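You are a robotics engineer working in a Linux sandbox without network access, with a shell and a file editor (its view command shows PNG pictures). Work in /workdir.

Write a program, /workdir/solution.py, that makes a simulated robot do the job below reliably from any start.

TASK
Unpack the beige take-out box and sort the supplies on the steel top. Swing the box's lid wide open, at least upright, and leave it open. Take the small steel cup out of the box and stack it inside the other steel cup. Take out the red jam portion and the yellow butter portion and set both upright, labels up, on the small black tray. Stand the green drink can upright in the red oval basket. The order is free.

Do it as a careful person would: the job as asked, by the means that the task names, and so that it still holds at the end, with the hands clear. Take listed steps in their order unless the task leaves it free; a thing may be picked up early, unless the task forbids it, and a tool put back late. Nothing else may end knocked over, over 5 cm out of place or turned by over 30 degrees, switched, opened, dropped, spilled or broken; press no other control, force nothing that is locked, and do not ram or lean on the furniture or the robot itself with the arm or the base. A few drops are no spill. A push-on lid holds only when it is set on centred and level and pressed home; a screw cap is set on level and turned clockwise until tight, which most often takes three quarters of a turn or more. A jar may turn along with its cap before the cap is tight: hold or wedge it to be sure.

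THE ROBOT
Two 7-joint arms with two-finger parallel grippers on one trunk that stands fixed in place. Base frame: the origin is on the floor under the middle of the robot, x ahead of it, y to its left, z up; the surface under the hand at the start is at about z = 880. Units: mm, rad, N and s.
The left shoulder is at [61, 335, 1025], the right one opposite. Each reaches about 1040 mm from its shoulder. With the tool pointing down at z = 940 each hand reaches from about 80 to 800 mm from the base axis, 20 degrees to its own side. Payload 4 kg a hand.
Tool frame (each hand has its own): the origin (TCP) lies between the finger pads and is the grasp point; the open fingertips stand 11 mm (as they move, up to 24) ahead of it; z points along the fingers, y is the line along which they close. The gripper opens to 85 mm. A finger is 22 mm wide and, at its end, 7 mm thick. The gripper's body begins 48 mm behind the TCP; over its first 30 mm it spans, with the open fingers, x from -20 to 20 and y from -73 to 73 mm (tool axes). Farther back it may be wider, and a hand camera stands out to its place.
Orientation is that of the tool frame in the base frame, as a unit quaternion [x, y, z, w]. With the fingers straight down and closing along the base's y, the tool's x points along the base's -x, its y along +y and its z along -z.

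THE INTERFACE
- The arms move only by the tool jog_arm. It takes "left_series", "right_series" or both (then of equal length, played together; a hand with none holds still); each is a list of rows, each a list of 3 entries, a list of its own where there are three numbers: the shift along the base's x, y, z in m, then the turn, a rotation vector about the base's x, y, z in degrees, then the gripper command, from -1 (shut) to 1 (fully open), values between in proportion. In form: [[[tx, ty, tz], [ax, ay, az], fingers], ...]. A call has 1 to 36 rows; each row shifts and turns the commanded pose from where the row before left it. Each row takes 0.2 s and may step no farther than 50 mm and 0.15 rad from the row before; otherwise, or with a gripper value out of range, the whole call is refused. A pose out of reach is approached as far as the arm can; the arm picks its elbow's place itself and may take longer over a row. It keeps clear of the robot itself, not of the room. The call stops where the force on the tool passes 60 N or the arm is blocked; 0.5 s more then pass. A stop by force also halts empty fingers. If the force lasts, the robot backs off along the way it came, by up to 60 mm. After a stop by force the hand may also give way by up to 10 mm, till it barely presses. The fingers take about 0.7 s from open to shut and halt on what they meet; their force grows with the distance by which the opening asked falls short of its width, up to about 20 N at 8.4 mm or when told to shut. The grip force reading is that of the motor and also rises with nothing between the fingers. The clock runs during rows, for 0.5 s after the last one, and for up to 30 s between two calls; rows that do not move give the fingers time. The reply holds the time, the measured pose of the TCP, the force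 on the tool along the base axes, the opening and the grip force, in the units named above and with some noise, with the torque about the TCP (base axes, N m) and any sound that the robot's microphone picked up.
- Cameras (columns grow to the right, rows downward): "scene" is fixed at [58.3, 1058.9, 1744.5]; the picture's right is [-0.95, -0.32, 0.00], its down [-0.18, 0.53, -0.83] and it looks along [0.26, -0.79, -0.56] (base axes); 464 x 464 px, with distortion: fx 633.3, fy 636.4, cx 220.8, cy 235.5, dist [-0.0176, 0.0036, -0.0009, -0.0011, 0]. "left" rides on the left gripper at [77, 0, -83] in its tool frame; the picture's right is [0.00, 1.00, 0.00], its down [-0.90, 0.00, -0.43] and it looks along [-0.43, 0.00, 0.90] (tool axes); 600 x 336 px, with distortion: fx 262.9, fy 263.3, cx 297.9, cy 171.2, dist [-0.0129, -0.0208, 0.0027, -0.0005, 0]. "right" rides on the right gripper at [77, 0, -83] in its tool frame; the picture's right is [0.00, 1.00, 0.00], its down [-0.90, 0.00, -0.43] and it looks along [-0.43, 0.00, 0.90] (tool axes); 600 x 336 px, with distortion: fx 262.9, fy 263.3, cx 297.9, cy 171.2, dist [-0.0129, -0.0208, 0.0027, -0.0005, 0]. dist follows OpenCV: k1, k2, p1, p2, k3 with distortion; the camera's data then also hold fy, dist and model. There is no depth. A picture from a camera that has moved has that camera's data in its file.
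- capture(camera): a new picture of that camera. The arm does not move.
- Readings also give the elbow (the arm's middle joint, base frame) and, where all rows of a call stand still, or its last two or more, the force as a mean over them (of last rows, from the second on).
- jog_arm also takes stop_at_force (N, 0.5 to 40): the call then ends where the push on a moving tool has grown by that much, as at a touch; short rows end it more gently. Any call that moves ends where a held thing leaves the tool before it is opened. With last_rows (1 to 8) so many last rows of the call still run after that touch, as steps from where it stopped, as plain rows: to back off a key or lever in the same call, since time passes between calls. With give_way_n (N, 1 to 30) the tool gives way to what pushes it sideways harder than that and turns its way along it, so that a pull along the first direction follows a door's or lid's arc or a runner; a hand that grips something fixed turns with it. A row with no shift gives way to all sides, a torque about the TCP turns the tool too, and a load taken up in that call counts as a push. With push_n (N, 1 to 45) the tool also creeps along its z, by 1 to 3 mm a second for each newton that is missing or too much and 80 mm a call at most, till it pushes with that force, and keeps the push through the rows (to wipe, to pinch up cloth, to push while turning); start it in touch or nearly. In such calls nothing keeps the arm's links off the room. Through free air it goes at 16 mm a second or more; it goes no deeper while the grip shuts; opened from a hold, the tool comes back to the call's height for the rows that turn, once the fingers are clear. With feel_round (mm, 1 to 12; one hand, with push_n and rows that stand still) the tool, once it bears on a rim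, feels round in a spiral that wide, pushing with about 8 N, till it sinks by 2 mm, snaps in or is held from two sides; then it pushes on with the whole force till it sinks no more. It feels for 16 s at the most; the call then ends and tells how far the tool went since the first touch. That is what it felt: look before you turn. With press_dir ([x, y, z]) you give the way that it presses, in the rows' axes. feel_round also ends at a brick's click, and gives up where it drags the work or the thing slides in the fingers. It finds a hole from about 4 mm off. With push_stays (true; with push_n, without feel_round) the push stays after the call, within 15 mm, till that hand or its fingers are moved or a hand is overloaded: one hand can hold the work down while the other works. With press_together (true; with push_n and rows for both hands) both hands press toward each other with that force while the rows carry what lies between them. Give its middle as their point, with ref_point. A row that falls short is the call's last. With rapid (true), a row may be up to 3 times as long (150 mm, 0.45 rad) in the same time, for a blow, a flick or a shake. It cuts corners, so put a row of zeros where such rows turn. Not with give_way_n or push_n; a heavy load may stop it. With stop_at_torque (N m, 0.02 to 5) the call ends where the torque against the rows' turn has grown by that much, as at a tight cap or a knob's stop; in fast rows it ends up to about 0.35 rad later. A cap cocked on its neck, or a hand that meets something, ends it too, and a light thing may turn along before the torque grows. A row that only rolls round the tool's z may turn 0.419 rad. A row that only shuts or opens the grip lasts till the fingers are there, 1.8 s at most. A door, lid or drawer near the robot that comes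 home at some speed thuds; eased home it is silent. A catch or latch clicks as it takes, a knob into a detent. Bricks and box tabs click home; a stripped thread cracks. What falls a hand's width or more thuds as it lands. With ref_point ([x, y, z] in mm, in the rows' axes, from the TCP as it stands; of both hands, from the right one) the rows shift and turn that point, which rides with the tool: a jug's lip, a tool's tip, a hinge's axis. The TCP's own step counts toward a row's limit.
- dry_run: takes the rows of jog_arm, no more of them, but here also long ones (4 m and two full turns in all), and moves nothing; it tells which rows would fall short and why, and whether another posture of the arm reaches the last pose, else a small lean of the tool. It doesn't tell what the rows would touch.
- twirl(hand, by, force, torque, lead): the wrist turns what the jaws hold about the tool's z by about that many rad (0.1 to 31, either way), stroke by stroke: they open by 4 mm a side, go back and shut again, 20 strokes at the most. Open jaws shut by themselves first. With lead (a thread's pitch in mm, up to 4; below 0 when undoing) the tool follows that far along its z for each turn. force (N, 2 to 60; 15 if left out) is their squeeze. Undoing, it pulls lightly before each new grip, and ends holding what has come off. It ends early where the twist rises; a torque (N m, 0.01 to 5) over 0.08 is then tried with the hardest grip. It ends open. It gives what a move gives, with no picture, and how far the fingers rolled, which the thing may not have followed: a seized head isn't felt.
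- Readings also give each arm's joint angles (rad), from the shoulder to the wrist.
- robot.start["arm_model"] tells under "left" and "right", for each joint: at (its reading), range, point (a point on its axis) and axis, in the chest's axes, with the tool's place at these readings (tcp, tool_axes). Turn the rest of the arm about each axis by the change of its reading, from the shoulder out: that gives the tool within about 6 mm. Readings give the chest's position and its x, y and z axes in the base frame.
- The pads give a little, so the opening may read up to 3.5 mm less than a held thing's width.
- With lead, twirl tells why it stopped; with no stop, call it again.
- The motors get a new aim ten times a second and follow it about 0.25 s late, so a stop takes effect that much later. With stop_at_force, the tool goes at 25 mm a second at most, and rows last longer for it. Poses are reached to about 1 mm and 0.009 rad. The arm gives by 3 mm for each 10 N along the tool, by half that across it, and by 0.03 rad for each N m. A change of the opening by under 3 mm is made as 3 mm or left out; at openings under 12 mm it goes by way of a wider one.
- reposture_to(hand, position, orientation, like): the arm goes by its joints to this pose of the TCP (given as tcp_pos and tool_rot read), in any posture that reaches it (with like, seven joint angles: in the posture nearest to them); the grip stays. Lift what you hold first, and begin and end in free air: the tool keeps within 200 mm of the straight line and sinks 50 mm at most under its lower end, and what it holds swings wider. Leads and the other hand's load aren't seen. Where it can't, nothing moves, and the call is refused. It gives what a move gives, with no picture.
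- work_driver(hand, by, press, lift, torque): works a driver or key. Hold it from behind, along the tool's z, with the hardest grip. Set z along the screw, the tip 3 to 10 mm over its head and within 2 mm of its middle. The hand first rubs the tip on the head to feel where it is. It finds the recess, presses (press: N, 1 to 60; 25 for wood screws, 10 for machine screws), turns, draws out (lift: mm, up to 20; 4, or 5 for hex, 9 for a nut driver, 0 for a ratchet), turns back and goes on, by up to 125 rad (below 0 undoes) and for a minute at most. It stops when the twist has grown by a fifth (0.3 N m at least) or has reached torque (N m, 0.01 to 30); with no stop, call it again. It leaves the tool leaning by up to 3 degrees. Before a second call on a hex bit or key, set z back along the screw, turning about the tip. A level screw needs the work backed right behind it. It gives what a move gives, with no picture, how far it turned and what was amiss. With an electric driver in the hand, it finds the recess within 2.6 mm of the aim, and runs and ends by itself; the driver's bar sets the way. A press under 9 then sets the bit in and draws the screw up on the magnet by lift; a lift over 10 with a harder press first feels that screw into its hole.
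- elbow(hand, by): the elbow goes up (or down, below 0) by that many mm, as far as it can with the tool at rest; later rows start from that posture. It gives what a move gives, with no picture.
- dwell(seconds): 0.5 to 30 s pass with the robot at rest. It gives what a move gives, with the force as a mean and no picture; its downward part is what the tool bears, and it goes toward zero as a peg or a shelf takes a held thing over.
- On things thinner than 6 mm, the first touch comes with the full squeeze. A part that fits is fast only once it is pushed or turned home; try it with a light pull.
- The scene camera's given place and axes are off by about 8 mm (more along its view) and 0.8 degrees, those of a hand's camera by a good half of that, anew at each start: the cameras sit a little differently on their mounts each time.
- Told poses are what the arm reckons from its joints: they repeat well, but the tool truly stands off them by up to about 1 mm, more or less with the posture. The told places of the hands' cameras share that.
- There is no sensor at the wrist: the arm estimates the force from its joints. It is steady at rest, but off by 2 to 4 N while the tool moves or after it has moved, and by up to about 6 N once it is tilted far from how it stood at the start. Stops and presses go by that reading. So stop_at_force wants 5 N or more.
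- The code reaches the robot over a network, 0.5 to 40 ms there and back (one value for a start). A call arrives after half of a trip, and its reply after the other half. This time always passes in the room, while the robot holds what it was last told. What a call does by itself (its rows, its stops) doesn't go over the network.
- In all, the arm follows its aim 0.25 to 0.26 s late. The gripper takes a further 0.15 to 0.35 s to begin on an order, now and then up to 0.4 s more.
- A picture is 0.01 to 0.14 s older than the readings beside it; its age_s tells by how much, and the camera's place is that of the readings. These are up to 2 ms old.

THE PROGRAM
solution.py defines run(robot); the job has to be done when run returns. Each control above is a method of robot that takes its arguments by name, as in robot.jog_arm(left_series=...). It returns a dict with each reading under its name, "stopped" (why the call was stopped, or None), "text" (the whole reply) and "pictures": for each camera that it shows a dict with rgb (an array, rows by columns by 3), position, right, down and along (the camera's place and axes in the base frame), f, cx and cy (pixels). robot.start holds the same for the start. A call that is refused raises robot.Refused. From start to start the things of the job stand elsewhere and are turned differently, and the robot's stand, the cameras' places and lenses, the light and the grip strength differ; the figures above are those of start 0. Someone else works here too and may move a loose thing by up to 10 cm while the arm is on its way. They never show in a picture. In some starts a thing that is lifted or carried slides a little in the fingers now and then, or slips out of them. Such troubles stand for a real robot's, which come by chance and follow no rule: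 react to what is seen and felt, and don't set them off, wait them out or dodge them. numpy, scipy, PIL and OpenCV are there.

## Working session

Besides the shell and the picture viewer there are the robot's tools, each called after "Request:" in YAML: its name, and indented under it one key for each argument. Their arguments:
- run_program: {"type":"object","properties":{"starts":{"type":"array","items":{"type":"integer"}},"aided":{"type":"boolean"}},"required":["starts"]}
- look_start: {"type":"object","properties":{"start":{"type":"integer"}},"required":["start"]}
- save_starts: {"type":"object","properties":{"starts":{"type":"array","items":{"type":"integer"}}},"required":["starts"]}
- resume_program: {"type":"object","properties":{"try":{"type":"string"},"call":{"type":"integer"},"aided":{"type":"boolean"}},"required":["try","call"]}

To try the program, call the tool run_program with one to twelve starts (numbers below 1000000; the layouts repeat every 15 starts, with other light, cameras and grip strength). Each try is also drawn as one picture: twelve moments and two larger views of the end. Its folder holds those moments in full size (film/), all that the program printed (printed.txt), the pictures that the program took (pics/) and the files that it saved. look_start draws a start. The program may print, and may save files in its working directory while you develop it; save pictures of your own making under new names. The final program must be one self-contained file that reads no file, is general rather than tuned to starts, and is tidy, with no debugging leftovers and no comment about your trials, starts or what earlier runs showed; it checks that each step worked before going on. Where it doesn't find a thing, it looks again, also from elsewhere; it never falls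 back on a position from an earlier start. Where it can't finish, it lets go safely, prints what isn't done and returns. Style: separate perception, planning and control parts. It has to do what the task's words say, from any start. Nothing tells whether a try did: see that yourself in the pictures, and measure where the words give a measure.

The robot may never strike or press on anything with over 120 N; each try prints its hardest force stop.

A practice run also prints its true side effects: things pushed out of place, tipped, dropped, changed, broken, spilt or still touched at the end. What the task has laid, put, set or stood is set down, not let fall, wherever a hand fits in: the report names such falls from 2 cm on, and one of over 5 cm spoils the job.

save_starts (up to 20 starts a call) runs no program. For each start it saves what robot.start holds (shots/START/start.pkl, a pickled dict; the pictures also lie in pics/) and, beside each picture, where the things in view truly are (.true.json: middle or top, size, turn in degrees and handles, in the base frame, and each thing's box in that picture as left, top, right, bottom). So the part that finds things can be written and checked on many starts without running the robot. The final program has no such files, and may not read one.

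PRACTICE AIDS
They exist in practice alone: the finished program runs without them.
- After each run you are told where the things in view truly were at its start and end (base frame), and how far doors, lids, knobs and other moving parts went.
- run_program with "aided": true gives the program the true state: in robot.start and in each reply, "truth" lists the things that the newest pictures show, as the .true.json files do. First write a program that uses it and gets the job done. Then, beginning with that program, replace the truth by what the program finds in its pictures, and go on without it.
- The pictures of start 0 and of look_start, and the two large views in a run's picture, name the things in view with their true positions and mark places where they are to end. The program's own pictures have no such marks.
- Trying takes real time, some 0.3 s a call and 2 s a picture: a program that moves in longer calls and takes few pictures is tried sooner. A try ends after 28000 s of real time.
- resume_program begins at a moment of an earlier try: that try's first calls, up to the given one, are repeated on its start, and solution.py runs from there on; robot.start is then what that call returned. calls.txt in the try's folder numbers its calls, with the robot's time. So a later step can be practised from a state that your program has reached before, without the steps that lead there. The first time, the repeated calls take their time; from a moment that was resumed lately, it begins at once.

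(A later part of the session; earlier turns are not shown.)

Request:
run_program:
  starts: [34,35,36,37,38,39,40,41,42,43,44,45]

```text
start 34: the program ran to its end; ended at 212 s after 147 calls; force stops 0; side effects: none; picture: runs/009_start34/film.png
truly, at the start (base frame, mm): take-out box lid middle [655.0, 0.0, 969.0], turned to 24.7 degrees (shut 0.0, open 125.0); sauce cup middle [641.0, 0.0, 902.0], turned 90.0 degrees; sauce cup prep top [311.0, 178.0, 884.0], turned 3.0 degrees; jam portion middle [641.0, -66.0, 898.0], turned 90.0 degrees; bill tray middle [537.0, 203.0, 887.0], turned 29.0 degrees; butter portion middle [641.0, 66.0, 898.0], turned 90.0 degrees; drink can middle [695.0, -200.0, 941.0], turned 144.0 degrees; serving basket middle [370.0, -160.0, 902.0], turned -30.0 degrees; sauce cup middle [311.0, 178.0, 898.0], turned 3.0 degrees; retarder thermostat middle [203.0, -200.0, 845.0], turned to 90.0 degrees (shut 0.0, open 180.0); lemon half middle [330.0, 443.0, 904.0], turned 90.0 degrees; lemon half middle [390.0, 443.0, 904.0], turned 90.0 degrees
truly, at the end (base frame, mm): take-out box lid middle [764.0, 0.0, 982.0], turned to 113.5 degrees (shut 0.0, open 125.0); sauce cup middle [313.0, 178.0, 918.0], turned 90.0 degrees; sauce cup prep top [313.0, 178.0, 884.0], turned 4.0 degrees; jam portion middle [511.0, 188.0, 898.0], turned 60.0 degrees; bill tray middle [537.0, 203.0, 887.0], turned 29.0 degrees; butter portion middle [562.0, 216.0, 898.0], turned 90.0 degrees; drink can middle [369.0, -160.0, 945.0], turned 144.0 degrees; serving basket middle [370.0, -160.0, 902.0], turned -30.0 degrees; lemon half middle [330.0, 443.0, 904.0], turned 90.0 degrees; sauce cup middle [313.0, 178.0, 898.0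], turned 4.0 degrees; lemon half middle [390.0, 443.0, 904.0], turned 90.0 degrees; side plate middle [360.0, 460.0, 892.0], turned 90.0 degrees; lemon half middle [360.0, 495.0, 904.0], turned 90.0 degrees; retarder thermostat middle [203.0, -200.0, 845.0], turned to 90.0 degrees (shut 0.0, open 180.0)
truly, parts that move: take-out box lid turns from 0 (shut) to 125 (open) degrees: 24.7 at the start, 24.7 to 113.5 on the way, 113.5 at the end; retarder thermostat turns from 0 (shut) to 180 (open) degrees: 90 at the start, 90 to 90 on the way, 90 at the end; top dough drawer slides from 0 (shut) to 380 (open) mm: -0 at the start, -0 to -0 on the way, -0 at the end; fourth dough drawer slides from 0 (shut) to 380 (open) mm: -0 at the start, -0 to -0 on the way, -0 at the end
All done.

start 35: the program ran to its end; ended at 230 s after 149 calls; force stops 0; side effects: none; picture: runs/009_start35/film.png
truly, at the start (base frame, mm): take-out box lid middle [722.0, -50.0, 969.0], turned to 24.7 degrees (shut 0.0, open 125.0); sauce cup middle [708.0, -50.0, 902.0], turned 90.0 degrees; sauce cup prep top [679.0, 191.0, 884.0], turned -137.0 degrees; jam portion middle [708.0, -116.0, 898.0], turned 90.0 degrees; bill tray middle [397.0, 18.0, 887.0], turned 41.0 degrees; butter portion middle [708.0, 16.0, 898.0], turned 90.0 degrees; drink can middle [696.0, -216.0, 941.0], turned 128.0 degrees; serving basket middle [495.0, -179.0, 902.0], turned 3.0 degrees; retarder thermostat middle [253.0, -250.0, 845.0], turned to 90.0 degrees (shut 0.0, open 180.0); lemon half middle [380.0, 393.0, 904.0], turned 90.0 degrees; lemon half middle [440.0, 393.0, 904.0], turned 90.0 degrees; side plate middle [410.0, 410.0, 892.0], turned 90.0 degrees; sauce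 cup middle [679.0, 191.0, 898.0], turned -137.0 degrees; lemon half middle [410.0, 445.0, 904.0], turned 90.0 degrees
truly, at the end (base frame, mm): take-out box lid middle [833.0, -50.0, 980.0], turned to 115.6 degrees (shut 0.0, open 125.0); sauce cup middle [679.0, 190.0, 917.0], turned 97.0 degrees; sauce cup prep top [679.0, 190.0, 884.0], turned -137.0 degrees; jam portion middle [374.0, -1.0, 898.0], turned 92.0 degrees; bill tray middle [397.0, 18.0, 887.0], turned 41.0 degrees; butter portion middle [420.0, 39.0, 898.0], turned 90.0 degrees; drink can middle [496.0, -180.0, 945.0], turned 127.0 degrees; serving basket middle [495.0, -179.0, 902.0], turned 3.0 degrees; lemon half middle [380.0, 393.0, 904.0], turned 90.0 degrees; lemon half middle [440.0, 393.0, 904.0], turned 90.0 degrees; side plate middle [410.0, 410.0, 892.0], turned 90.0 degrees; retarder thermostat middle [253.0, -250.0, 845.0], turned to 90.0 degrees (shut 0.0, open 180.0)
truly, parts that move: take-out box lid turns from 0 (shut) to 125 (open) degrees: 24.7 at the start, 24.7 to 115.6 on the way, 115.6 at the end; retarder thermostat turns from 0 (shut) to 180 (open) degrees: 90 at the start, 90 to 90 on the way, 90 at the end; top dough drawer slides from 0 (shut) to 380 (open) mm: -0 at the start, -0 to -0 on the way, -0 at the end; fourth dough drawer slides from 0 (shut) to 380 (open) mm: -0 at the start, -0 to -0 on the way, -0 at the end
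All done.

start 36: the program ran to its end; ended at 234 s after 158 calls; force stops 0; side effects: none; picture: runs/009_start36/film.png
truly, at the start (base frame, mm): take-out box lid middle [766.0, 0.0, 969.0], turned to 24.7 degrees (shut 0.0, open 125.0); sauce cup middle [752.0, 0.0, 902.0], turned 90.0 degrees; sauce cup prep top [655.0, 247.0, 884.0], turned 168.0 degrees; jam portion middle [752.0, -66.0, 898.0], turned 90.0 degrees; bill tray middle [541.0, 84.0, 887.0], turned 47.0 degrees; butter portion middle [752.0, 66.0, 898.0], turned 90.0 degrees; drink can middle [745.0, -250.0, 941.0], turned -110.0 degrees; serving basket middle [534.0, -196.0, 902.0], turned 170.0 degrees; retarder thermostat middle [303.0, -200.0, 845.0], turned to 90.0 degrees (shut 0.0, open 180.0); lemon half middle [430.0, 443.0, 904.0], turned 90.0 degrees; lemon half middle [490.0, 443.0, 904.0], turned 90.0 degrees; side plate middle [460.0, 460.0, 892.0], turned 90.0 degrees; sauce cup middle [655.0, 247.0, 898.0], turned 168.0 degrees; lemon half middle [460.0, 495.0, 904.0], turned 90.0 degrees
truly, at the end (base frame, mm): take-out box lid middle [876.0, 0.0, 981.0], turned to 114.8 degrees (shut 0.0, open 125.0); sauce cup middle [655.0, 247.0, 918.0], turned 80.0 degrees; sauce cup prep top [655.0, 248.0, 884.0], turned 168.0 degrees; jam portion middle [562.0, 107.0, 898.0], turned 90.0 degrees; bill tray middle [541.0, 84.0, 887.0], turned 47.0 degrees; butter portion middle [520.0, 61.0, 898.0], turned 61.0 degrees; drink can middle [534.0, -197.0, 945.0], turned -109.0 degrees; serving basket middle [534.0, -196.0, 902.0], turned 170.0 degrees; retarder thermostat middle [303.0, -200.0, 845.0], turned to 90.0 degrees (shut 0.0, open 180.0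); sauce cup middle [655.0, 248.0, 898.0], turned 168.0 degrees
truly, parts that move: take-out box lid turns from 0 (shut) to 125 (open) degrees: 24.7 at the start, 24.7 to 114.8 on the way, 114.8 at the end; retarder thermostat turns from 0 (shut) to 180 (open) degrees: 90 at the start, 90 to 90 on the way, 90 at the end; top dough drawer slides from 0 (shut) to 380 (open) mm: -0 at the start, -0 to -0 on the way, -0 at the end; fourth dough drawer slides from 0 (shut) to 380 (open) mm: -0 at the start, -0 to -0 on the way, -0 at the end; middle dough drawer slides from 0 (shut) to 380 (open) mm: -0 at the start, -0 to -0 on the way, -0 at the end
there is too little room round the butter
All done.

start 37: the program ran to its end; ended at 221 s after 152 calls; force stops 0; side effects: none; picture: runs/009_start37/film.png
truly, at the start (base frame, mm): take-out box lid middle [708.0, 0.0, 969.0], turned to 24.7 degrees (shut 0.0, open 125.0); sauce cup middle [694.0, 0.0, 902.0], turned 90.0 degrees; sauce cup prep top [482.0, 238.0, 884.0], turned 68.0 degrees; jam portion middle [694.0, -66.0, 898.0], turned 90.0 degrees; bill tray middle [417.0, 55.0, 887.0], turned -99.0 degrees; butter portion middle [694.0, 66.0, 898.0], turned 90.0 degrees; drink can middle [665.0, -189.0, 941.0], turned -2.0 degrees; serving basket middle [504.0, -190.0, 902.0], turned 180.0 degrees; sauce cup middle [482.0, 238.0, 898.0], turned 68.0 degrees; retarder thermostat middle [253.0, -200.0, 845.0], turned to 90.0 degrees (shut 0.0, open 180.0); lemon half middle [380.0, 443.0, 904.0], turned 90.0 degrees; lemon half middle [440.0, 443.0, 904.0], turned 90.0 degrees; side plate middle [410.0, 460.0, 892.0], turned 90.0 degrees; lemon half middle [410.0, 495.0,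 904.0], turned 90.0 degrees
truly, at the end (base frame, mm): take-out box lid middle [816.0, 0.0, 983.0], turned to 112.4 degrees (shut 0.0, open 125.0); sauce cup middle [482.0, 238.0, 917.0], turned 100.0 degrees; sauce cup prep top [482.0, 238.0, 884.0], turned 67.0 degrees; jam portion middle [413.0, 27.0, 898.0], turned 90.0 degrees; bill tray middle [417.0, 55.0, 887.0], turned -99.0 degrees; butter portion middle [422.0, 84.0, 898.0], turned 90.0 degrees; drink can middle [505.0, -191.0, 945.0], turned -3.0 degrees; serving basket middle [504.0, -190.0, 902.0], turned 180.0 degrees; sauce cup middle [482.0, 238.0, 898.0], turned 67.0 degrees; side plate middle [410.0, 460.0, 892.0], turned 90.0 degrees; retarder thermostat middle [253.0, -200.0, 845.0], turned to 90.0 degrees (shut 0.0, open 180.0)
truly, parts that move: take-out box lid turns from 0 (shut) to 125 (open) degrees: 24.7 at the start, 24.7 to 112.4 on the way, 112.4 at the end; retarder thermostat turns from 0 (shut) to 180 (open) degrees: 90 at the start, 90 to 90 on the way, 90 at the end; top dough drawer slides from 0 (shut) to 380 (open) mm: -0 at the start, -0 to -0 on the way, -0 at the end; fourth dough drawer slides from 0 (shut) to 380 (open) mm: -0 at the start, -0 to -0 on the way, -0 at the end; middle dough drawer slides from 0 (shut) to 380 (open) mm: -0 at the start, -0 to -0 on the way, -0 at the end
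All done.

start 38: the program ran to its end; ended at 216 s after 149 calls; force stops 0; side effects: none; picture: runs/009_start38/film.png
truly, at the start (base frame, mm): take-out box lid middle [624.0, 0.0, 969.0], turned to 24.7 degrees (shut 0.0, open 125.0); sauce cup middle [610.0, 0.0, 902.0], turned 90.0 degrees; sauce cup prep top [315.0, 252.0, 884.0], turned 82.0 degrees; jam portion middle [610.0, -66.0, 898.0], turned 90.0 degrees; bill tray middle [284.0, 15.0, 887.0], turned -173.0 degrees; butter portion middle [610.0, 66.0, 898.0], turned 90.0 degrees; drink can middle [653.0, -189.0, 941.0], turned -41.0 degrees; serving basket middle [420.0, -190.0, 902.0], turned 180.0 degrees; sauce cup middle [315.0, 252.0, 898.0], turned 82.0 degrees; retarder thermostat middle [203.0, -200.0, 845.0], turned to 90.0 degrees (shut 0.0, open 180.0); take-out box middle [610.0, 0.0, 900.0], turned -90.0 degrees; lemon half middle [330.0, 443.0, 904.0], turned 90.0 degrees; lemon half middle [390.0, 443.0, 904.0], turned 90.0 degrees; side plate middle [360.0, 460.0, 892.0], turned 90.0 degrees
truly, at the end (base frame, mm): take-out box lid middle [734.0, 0.0, 981.0], turned to 114.5 degrees (shut 0.0, open 125.0); sauce cup middle [316.0, 252.0, 919.0], turned 101.0 degrees; sauce cup prep top [316.0, 252.0, 884.0], turned 83.0 degrees; jam portion middle [257.0, 12.0, 898.0], turned 130.0 degrees; bill tray middle [284.0, 15.0, 887.0], turned -173.0 degrees; butter portion middle [315.0, 17.0, 898.0], turned 90.0 degrees; drink can middle [420.0, -191.0, 945.0], turned -40.0 degrees; serving basket middle [420.0, -190.0, 902.0], turned 180.0 degrees; sauce cup middle [316.0, 252.0, 898.0], turned 83.0 degrees; lemon half middle [330.0, 443.0, 904.0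], turned 90.0 degrees; lemon half middle [390.0, 443.0, 904.0], turned 90.0 degrees; side plate middle [360.0, 460.0, 892.0], turned 90.0 degrees; lemon half middle [360.0, 495.0, 904.0], turned 90.0 degrees; retarder thermostat middle [203.0, -200.0, 845.0], turned to 90.0 degrees (shut 0.0, open 180.0)
truly, parts that move: take-out box lid turns from 0 (shut) to 125 (open) degrees: 24.7 at the start, 24.7 to 114.5 on the way, 114.5 at the end; retarder thermostat turns from 0 (shut) to 180 (open) degrees: 90 at the start, 90 to 90 on the way, 90 at the end; top dough drawer slides from 0 (shut) to 380 (open) mm: -0 at the start, -0 to -0 on the way, -0 at the end; fourth dough drawer slides from 0 (shut) to 380 (open) mm: -0 at the start, -0 to -0 on the way, -0 at the end; middle dough drawer slides from 0 (shut) to 380 (open) mm: -0 at the start, -0 to -0 on the way, -0 at the end
All done.

start 39: the program ran to its end; ended at 221 s after 149 calls; force stops 0; side effects: none; picture: runs/009_start39/film.png
truly, at the start (base frame, mm): take-out box lid middle [514.0, 0.0, 969.0], turned to 24.7 degrees (shut 0.0, open 125.0); sauce cup middle [500.0, 0.0, 902.0], turned 90.0 degrees; sauce cup prep top [463.0, 172.0, 884.0], turned -29.0 degrees; jam portion middle [500.0, -66.0, 898.0], turned 90.0 degrees; bill tray middle [294.0, -37.0, 887.0], turned 4.0 degrees; butter portion middle [500.0, 66.0, 898.0], turned 90.0 degrees; drink can middle [692.0, -105.0, 941.0], turned 56.0 degrees; serving basket middle [363.0, -213.0, 902.0], turned 3.0 degrees; sauce cup middle [463.0, 172.0, 898.0], turned -29.0 degrees; take-out box middle [500.0, 0.0, 900.0], turned -90.0 degrees; retarder thermostat middle [203.0, -200.0, 845.0], turned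 to 90.0 degrees (shut 0.0, open 180.0); lemon half middle [330.0, 443.0, 904.0], turned 90.0 degrees; lemon half middle [390.0, 443.0, 904.0], turned 90.0 degrees; side plate middle [360.0, 460.0, 892.0], turned 90.0 degrees
truly, at the end (base frame, mm): take-out box lid middle [625.0, 0.0, 980.0], turned to 115.1 degrees (shut 0.0, open 125.0); sauce cup middle [464.0, 173.0, 918.0], turned 99.0 degrees; sauce cup prep top [464.0, 173.0, 884.0], turned -30.0 degrees; jam portion middle [264.0, -39.0, 898.0], turned 130.0 degrees; bill tray middle [294.0, -37.0, 887.0], turned 4.0 degrees; butter portion middle [325.0, -37.0, 898.0], turned 90.0 degrees; drink can middle [362.0, -212.0, 945.0], turned 55.0 degrees; serving basket middle [363.0, -213.0, 902.0], turned 3.0 degrees; lemon half middle [330.0, 443.0, 904.0], turned 90.0 degrees; lemon half middle [390.0, 443.0, 904.0], turned 90.0 degrees; side plate middle [360.0, 460.0, 892.0], turned 90.0 degrees; lemon half middle [360.0, 495.0, 904.0], turned 90.0 degrees; sauce cup middle [464.0, 173.0, 898.0], turned -30.0 degrees; retarder thermostat middle [203.0, -200.0, 845.0], turned to 90.0 degrees (shut 0.0, open 180.0)
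truly, parts that move: take-out box lid turns from 0 (shut) to 125 (open) degrees: 24.7 at the start, 24.7 to 115.1 on the way, 115.1 at the end; retarder thermostat turns from 0 (shut) to 180 (open) degrees: 90 at the start, 90 to 90 on the way, 90 at the end; top dough drawer slides from 0 (shut) to 380 (open) mm: -0 at the start, -0 to -0 on the way, -0 at the end; fourth dough drawer slides from 0 (shut) to 380 (open) mm: -0 at the start, -0 to -0 on the way, -0 at the end; middle dough drawer slides from 0 (shut) to 380 (open) mm: -0 at the start, -0 to -0 on the way, -0 at the end
All done.

start 40: the program ran to its end; ended at 210 s after 147 calls; force stops 0; side effects: none; picture: runs/009_start40/film.png
truly, at the start (base frame, mm): take-out box lid middle [552.0, 0.0, 969.0], turned to 24.7 degrees (shut 0.0, open 125.0); sauce cup middle [538.0, 0.0, 902.0], turned 90.0 degrees; sauce cup prep top [518.0, 232.0, 884.0], turned -134.0 degrees; jam portion middle [538.0, -66.0, 898.0], turned 90.0 degrees; bill tray middle [334.0, 123.0, 887.0], turned 105.0 degrees; butter portion middle [538.0, 66.0, 898.0], turned 90.0 degrees; drink can middle [686.0, -126.0, 941.0], turned -39.0 degrees; serving basket middle [348.0, -190.0, 902.0], turned 180.0 degrees; retarder thermostat middle [203.0, -200.0, 845.0], turned to 90.0 degrees (shut 0.0, open 180.0); sauce cup middle [518.0, 232.0, 898.0], turned -134.0 degrees; take-out box middle [538.0, 0.0, 900.0], turned -90.0 degrees; lemon half middle [330.0, 443.0, 904.0], turned 90.0 degrees; lemon half middle [390.0, 443.0, 904.0], turned 90.0 degrees
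truly, at the end (base frame, mm): take-out box lid middle [662.0, 0.0, 981.0], turned to 114.3 degrees (shut 0.0, open 125.0); sauce cup middle [519.0, 232.0, 919.0], turned 110.0 degrees; sauce cup prep top [519.0, 232.0, 884.0], turned -133.0 degrees; jam portion middle [327.0, 150.0, 898.0], turned 89.0 degrees; bill tray middle [334.0, 123.0, 887.0], turned 105.0 degrees; butter portion middle [343.0, 91.0, 898.0], turned 90.0 degrees; drink can middle [348.0, -191.0, 945.0], turned -39.0 degrees; serving basket middle [348.0, -190.0, 902.0], turned 180.0 degrees; side plate middle [360.0, 460.0, 892.0], turned 90.0 degrees; sauce cup middle [519.0, 232.0, 898.0], turned -133.0 degrees; retarder thermostat middle [203.0, -200.0, 845.0], turned to 90.0 degrees (shut 0.0, open 180.0)
truly, parts that move: take-out box lid turns from 0 (shut) to 125 (open) degrees: 24.7 at the start, 24.7 to 114.3 on the way, 114.3 at the end; retarder thermostat turns from 0 (shut) to 180 (open) degrees: 90 at the start, 90 to 90 on the way, 90 at the end; top dough drawer slides from 0 (shut) to 380 (open) mm: -0 at the start, -0 to -0 on the way, -0 at the end; fourth dough drawer slides from 0 (shut) to 380 (open) mm: -0 at the start, -0 to -0 on the way, -0 at the end; middle dough drawer slides from 0 (shut) to 380 (open) mm: -0 at the start, -0 to -0 on the way, -0 at the end
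All done.

start 41: the program ran to its end; ended at 295 s after 191 calls; force stops 0; side effects: none; picture: runs/009_start41/film.png
truly, at the start (base frame, mm): take-out box lid middle [744.0, 12.0, 969.0], turned to 24.7 degrees (shut 0.0, open 125.0); sauce cup middle [730.0, 12.0, 902.0], turned 90.0 degrees; sauce cup prep top [598.0, 213.0, 884.0], turned 155.0 degrees; jam portion middle [730.0, -54.0, 898.0], turned 90.0 degrees; bill tray middle [440.0, 25.0, 887.0], turned -50.0 degrees; butter portion middle [730.0, 78.0, 898.0], turned 90.0 degrees; drink can middle [769.0, -180.0, 941.0], turned -115.0 degrees; serving basket middle [540.0, -178.0, 902.0], turned 180.0 degrees; retarder thermostat middle [353.0, -150.0, 845.0], turned to 90.0 degrees (shut 0.0, open 180.0); sauce cup middle [598.0, 213.0, 898.0], turned 155.0 degrees
truly, at the end (base frame, mm): take-out box lid middle [853.0, 12.0, 981.0], turned to 113.9 degrees (shut 0.0, open 125.0); sauce cup middle [598.0, 213.0, 918.0], turned 96.0 degrees; sauce cup prep top [598.0, 213.0, 884.0], turned 154.0 degrees; jam portion middle [421.0, 48.0, 898.0], turned 100.0 degrees; bill tray middle [440.0, 25.0, 887.0], turned -50.0 degrees; butter portion middle [460.0, 2.0, 898.0], turned 90.0 degrees; drink can middle [538.0, -178.0, 945.0], turned -124.0 degrees; serving basket middle [540.0, -178.0, 902.0], turned -180.0 degrees; retarder thermostat middle [353.0, -150.0, 845.0], turned to 90.0 degrees (shut 0.0, open 180.0); side plate middle [510.0, 510.0, 892.0], turned 90.0 degrees; sauce cup middle [598.0, 213.0, 898.0], turned 154.0 degrees
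truly, parts that move: take-out box lid turns from 0 (shut) to 125 (open) degrees: 24.7 at the start, 24.7 to 113.9 on the way, 113.9 at the end; retarder thermostat turns from 0 (shut) to 180 (open) degrees: 90 at the start, 90 to 90 on the way, 90 at the end; top dough drawer slides from 0 (shut) to 380 (open) mm: -0 at the start, -0 to -0 on the way, -0 at the end; fourth dough drawer slides from 0 (shut) to 380 (open) mm: -0 at the start, -0 to -0 on the way, -0 at the end; middle dough drawer slides from 0 (shut) to 380 (open) mm: -0 at the start, -0 to -0 on the way, -0 at the end
the can slipped out of the fingers
the can slipped out of the fingers
All done.

start 42: the program ran to its end; ended at 218 s after 152 calls; force stops 0; side effects: none; picture: runs/009_start42/film.png
truly, at the start (base frame, mm): take-out box lid middle [722.0, 0.0, 969.0], turned to 24.7 degrees (shut 0.0, open 125.0); sauce cup middle [708.0, 0.0, 902.0], turned 90.0 degrees; sauce cup prep top [577.0, 175.0, 884.0], turned 168.0 degrees; jam portion middle [708.0, -66.0, 898.0], turned 90.0 degrees; bill tray middle [446.0, -14.0, 887.0], turned -167.0 degrees; butter portion middle [708.0, 66.0, 898.0], turned 90.0 degrees; drink can middle [753.0, -187.0, 941.0], turned -12.0 degrees; serving basket middle [518.0, -190.0, 902.0], turned 180.0 degrees; retarder thermostat middle [253.0, -200.0, 845.0], turned to 90.0 degrees (shut 0.0, open 180.0); sauce cup middle [577.0, 175.0, 898.0], turned 168.0 degrees
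truly, at the end (base frame, mm): take-out box lid middle [831.0, 0.0, 982.0], turned to 113.4 degrees (shut 0.0, open 125.0); sauce cup middle [577.0, 175.0, 919.0], turned 100.0 degrees; sauce cup prep top [577.0, 175.0, 884.0], turned 168.0 degrees; jam portion middle [417.0, -21.0, 898.0], turned 69.0 degrees; bill tray middle [446.0, -14.0, 887.0], turned -167.0 degrees; butter portion middle [475.0, -7.0, 898.0], turned 91.0 degrees; drink can middle [519.0, -191.0, 945.0], turned -12.0 degrees; serving basket middle [518.0, -190.0, 902.0], turned 180.0 degrees; retarder thermostat middle [253.0, -200.0, 845.0], turned to 90.0 degrees (shut 0.0, open 180.0); sauce cup middle [577.0, 175.0, 898.0], turned 168.0 degrees
truly, parts that move: take-out box lid turns from 0 (shut) to 125 (open) degrees: 24.7 at the start, 24.7 to 113.4 on the way, 113.4 at the end; retarder thermostat turns from 0 (shut) to 180 (open) degrees: 90 at the start, 90 to 90 on the way, 90 at the end; top dough drawer slides from 0 (shut) to 380 (open) mm: -0 at the start, -0 to -0 on the way, -0 at the end; fourth dough drawer slides from 0 (shut) to 380 (open) mm: -0 at the start, -0 to -0 on the way, -0 at the end; middle dough drawer slides from 0 (shut) to 380 (open) mm: -0 at the start, -0 to -0 on the way, -0 at the end
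All done.

start 43: the program ran to its end; ended at 213 s after 147 calls; force stops 0; side effects: none; picture: runs/009_start43/film.png
truly, at the start (base frame, mm): take-out box lid middle [594.0, 71.0, 969.0], turned to 24.7 degrees (shut 0.0, open 125.0); sauce cup middle [580.0, 71.0, 902.0], turned 90.0 degrees; sauce cup prep top [277.0, 256.0, 884.0], turned -133.0 degrees; jam portion middle [580.0, 5.0, 898.0], turned 90.0 degrees; bill tray middle [352.0, 96.0, 887.0], turned -38.0 degrees; butter portion middle [580.0, 137.0, 898.0], turned 90.0 degrees; drink can middle [678.0, -260.0, 941.0], turned -82.0 degrees; serving basket middle [372.0, -190.0, 902.0], turned 16.0 degrees; sauce cup middle [277.0, 256.0, 898.0], turned -133.0 degrees; take-out box middle [580.0, 71.0, 900.0], turned -90.0 degrees; retarder thermostat middle [203.0, -200.0, 845.0], turned to 90.0 degrees (shut 0.0, open 180.0); lemon half middle [330.0, 443.0, 904.0], turned 90.0 degrees; lemon half middle [390.0, 443.0, 904.0], turned 90.0 degrees; side plate middle [360.0, 460.0, 892.0], turned 90.0 degrees; lemon half middle [360.0, 495.0, 904.0], turned 90.0 degrees
truly, at the end (base frame, mm): take-out box lid middle [704.0, 71.0, 981.0], turned to 114.4 degrees (shut 0.0, open 125.0); sauce cup middle [279.0, 256.0, 917.0], turned 100.0 degrees; sauce cup prep top [279.0, 256.0, 884.0], turned -134.0 degrees; jam portion middle [328.0, 114.0, 898.0], turned 110.0 degrees; bill tray middle [352.0, 96.0, 887.0], turned -38.0 degrees; butter portion middle [375.0, 77.0, 898.0], turned 89.0 degrees; drink can middle [372.0, -191.0, 945.0], turned -81.0 degrees; serving basket middle [372.0, -190.0, 902.0], turned 16.0 degrees; sauce cup middle [279.0, 256.0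, 898.0], turned -134.0 degrees; lemon half middle [330.0, 443.0, 904.0], turned 90.0 degrees; lemon half middle [390.0, 443.0, 904.0], turned 90.0 degrees; side plate middle [360.0, 460.0, 892.0], turned 90.0 degrees; lemon half middle [360.0, 495.0, 904.0], turned 90.0 degrees; retarder thermostat middle [203.0, -200.0, 845.0], turned to 90.0 degrees (shut 0.0, open 180.0)
truly, parts that move: take-out box lid turns from 0 (shut) to 125 (open) degrees: 24.7 at the start, 24.7 to 114.4 on the way, 114.4 at the end; retarder thermostat turns from 0 (shut) to 180 (open) degrees: 90 at the start, 90 to 90 on the way, 90 at the end; top dough drawer slides from 0 (shut) to 380 (open) mm: -0 at the start, -0 to -0 on the way, -0 at the end; fourth dough drawer slides from 0 (shut) to 380 (open) mm: -0 at the start, -0 to -0 on the way, -0 at the end
All done.

start 44: the program ran to its end; ended at 211 s after 147 calls; force stops 0; side effects: none; picture: runs/009_start44/film.png
truly, at the start (base frame, mm): take-out box lid middle [644.0, 84.0, 969.0], turned to 24.7 degrees (shut 0.0, open 125.0); sauce cup middle [630.0, 84.0, 902.0], turned 90.0 degrees; sauce cup prep top [544.0, 255.0, 884.0], turned -119.0 degrees; jam portion middle [630.0, 18.0, 898.0], turned 90.0 degrees; bill tray middle [390.0, 130.0, 887.0], turned 173.0 degrees; butter portion middle [630.0, 150.0, 898.0], turned 90.0 degrees; drink can middle [608.0, -209.0, 941.0], turned 176.0 degrees; serving basket middle [377.0, -142.0, 902.0], turned 82.0 degrees; retarder thermostat middle [253.0, -150.0, 845.0], turned to 90.0 degrees (shut 0.0, open 180.0); sauce cup middle [544.0, 255.0, 898.0], turned -119.0 degrees; take-out box middle [630.0, 84.0, 900.0], turned -90.0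 degrees; lemon half middle [380.0, 493.0, 904.0], turned 90.0 degrees
truly, at the end (base frame, mm): take-out box lid middle [754.0, 84.0, 981.0], turned to 114.7 degrees (shut 0.0, open 125.0); sauce cup middle [546.0, 255.0, 918.0], turned 110.0 degrees; sauce cup prep top [546.0, 255.0, 884.0], turned -119.0 degrees; jam portion middle [359.0, 132.0, 898.0], turned 50.0 degrees; bill tray middle [390.0, 130.0, 887.0], turned 173.0 degrees; butter portion middle [420.0, 125.0, 898.0], turned 90.0 degrees; drink can middle [377.0, -142.0, 945.0], turned 175.0 degrees; serving basket middle [377.0, -142.0, 902.0], turned 82.0 degrees; lemon half middle [440.0, 493.0, 904.0], turned 90.0 degrees; sauce cup middle [546.0, 255.0, 898.0], turned -119.0 degrees; side plate middle [410.0, 510.0, 892.0], turned 90.0 degrees; retarder thermostat middle [253.0, -150.0, 845.0], turned to 90.0 degrees (shut 0.0, open 180.0)
truly, parts that move: take-out box lid turns from 0 (shut) to 125 (open) degrees: 24.7 at the start, 24.7 to 114.7 on the way, 114.7 at the end; retarder thermostat turns from 0 (shut) to 180 (open) degrees: 90 at the start, 90 to 90 on the way, 90 at the end; top dough drawer slides from 0 (shut) to 380 (open) mm: -0 at the start, -0 to -0 on the way, -0 at the end; fourth dough drawer slides from 0 (shut) to 380 (open) mm: -0 at the start, -0 to -0 on the way, -0 at the end; middle dough drawer slides from 0 (shut) to 380 (open) mm: -0 at the start, -0 to -0 on the way, -0 at the end
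All done.

start 45: the program ran to its end; ended at 214 s after 150 calls; force stops 0; side effects: none; picture: runs/009_start45/film.png
truly, at the start (base frame, mm): take-out box lid middle [506.0, 50.0, 969.0], turned to 24.7 degrees (shut 0.0, open 125.0); sauce cup middle [492.0, 50.0, 902.0], turned 90.0 degrees; sauce cup prep top [439.0, 313.0, 884.0], turned -84.0 degrees; jam portion middle [492.0, -16.0, 898.0], turned 90.0 degrees; bill tray middle [293.0, 78.0, 887.0], turned 91.0 degrees; butter portion middle [492.0, 116.0, 898.0], turned 90.0 degrees; drink can middle [711.0, -186.0, 941.0], turned 147.0 degrees; serving basket middle [357.0, -157.0, 902.0], turned 176.0 degrees; take-out box middle [492.0, 50.0, 900.0], turned -90.0 degrees; sauce cup middle [439.0, 313.0, 898.0], turned -84.0 degrees; retarder thermostat middle [203.0, -150.0, 845.0], turned to 90.0 degrees (shut 0.0, open 180.0); lemon half middle [330.0, 493.0, 904.0], turned 90.0 degrees; lemon half middle [390.0, 493.0, 904.0], turned 90.0 degrees
truly, at the end (base frame, mm): take-out box lid middle [616.0, 50.0, 981.0], turned to 114.8 degrees (shut 0.0, open 125.0); sauce cup middle [440.0, 313.0, 919.0], turned 120.0 degrees; sauce cup prep top [440.0, 313.0, 884.0], turned -84.0 degrees; jam portion middle [292.0, 107.0, 898.0], turned 90.0 degrees; bill tray middle [293.0, 78.0, 887.0], turned 91.0 degrees; butter portion middle [293.0, 46.0, 898.0], turned 90.0 degrees; drink can middle [358.0, -157.0, 945.0], turned 143.0 degrees; serving basket middle [357.0, -157.0, 902.0], turned 176.0 degrees; sauce cup middle [440.0, 313.0, 898.0], turned -84.0 degrees; lemon half middle [330.0, 493.0, 904.0], turned 90.0 degrees; lemon half middle [390.0, 493.0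, 904.0], turned 90.0 degrees; side plate middle [360.0, 510.0, 892.0], turned 90.0 degrees; lemon half middle [360.0, 545.0, 904.0], turned 90.0 degrees; retarder thermostat middle [203.0, -150.0, 845.0], turned to 90.0 degrees (shut 0.0, open 180.0); take-out box middle [492.0, 50.0, 900.0], turned -90.0 degrees
truly, parts that move: take-out box lid turns from 0 (shut) to 125 (open) degrees: 24.7 at the start, 24.7 to 114.8 on the way, 114.8 at the end; retarder thermostat turns from 0 (shut) to 180 (open) degrees: 90 at the start, 90 to 90 on the way, 90 at the end; top dough drawer slides from 0 (shut) to 380 (open) mm: -0 at the start, -0 to -0 on the way, -0 at the end; fourth dough drawer slides from 0 (shut) to 380 (open) mm: -0 at the start, -0 to -0 on the way, -0 at the end; middle dough drawer slides from 0 (shut) to 380 (open) mm: -0 at the start, -0 to -0 on the way, -0 at the end
All done.
```

```bash
cd /workdir; wc solution.py; ls runs | tail -30; awk 'length>125{print FILENAME": "FNR": "length}' solution.py
```

```text
 1575  8933 76574 solution.py
006_start28
006_start29
006_start30
006_start31
006_start32
006_start33
007_start0
007_start1
007_start13
007_start2
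007_start4
007_start7
007_start8
007_start9
008_start1
008_start14
008_start4
008_start8
009_start34
009_start35
009_start36
009_start37
009_start38
009_start39
009_start40
009_start41
009_start42
009_start43
009_start44
009_start45
solution.py: 433: 126
solution.py: 1375: 127
solution.py: 1493: 130
```

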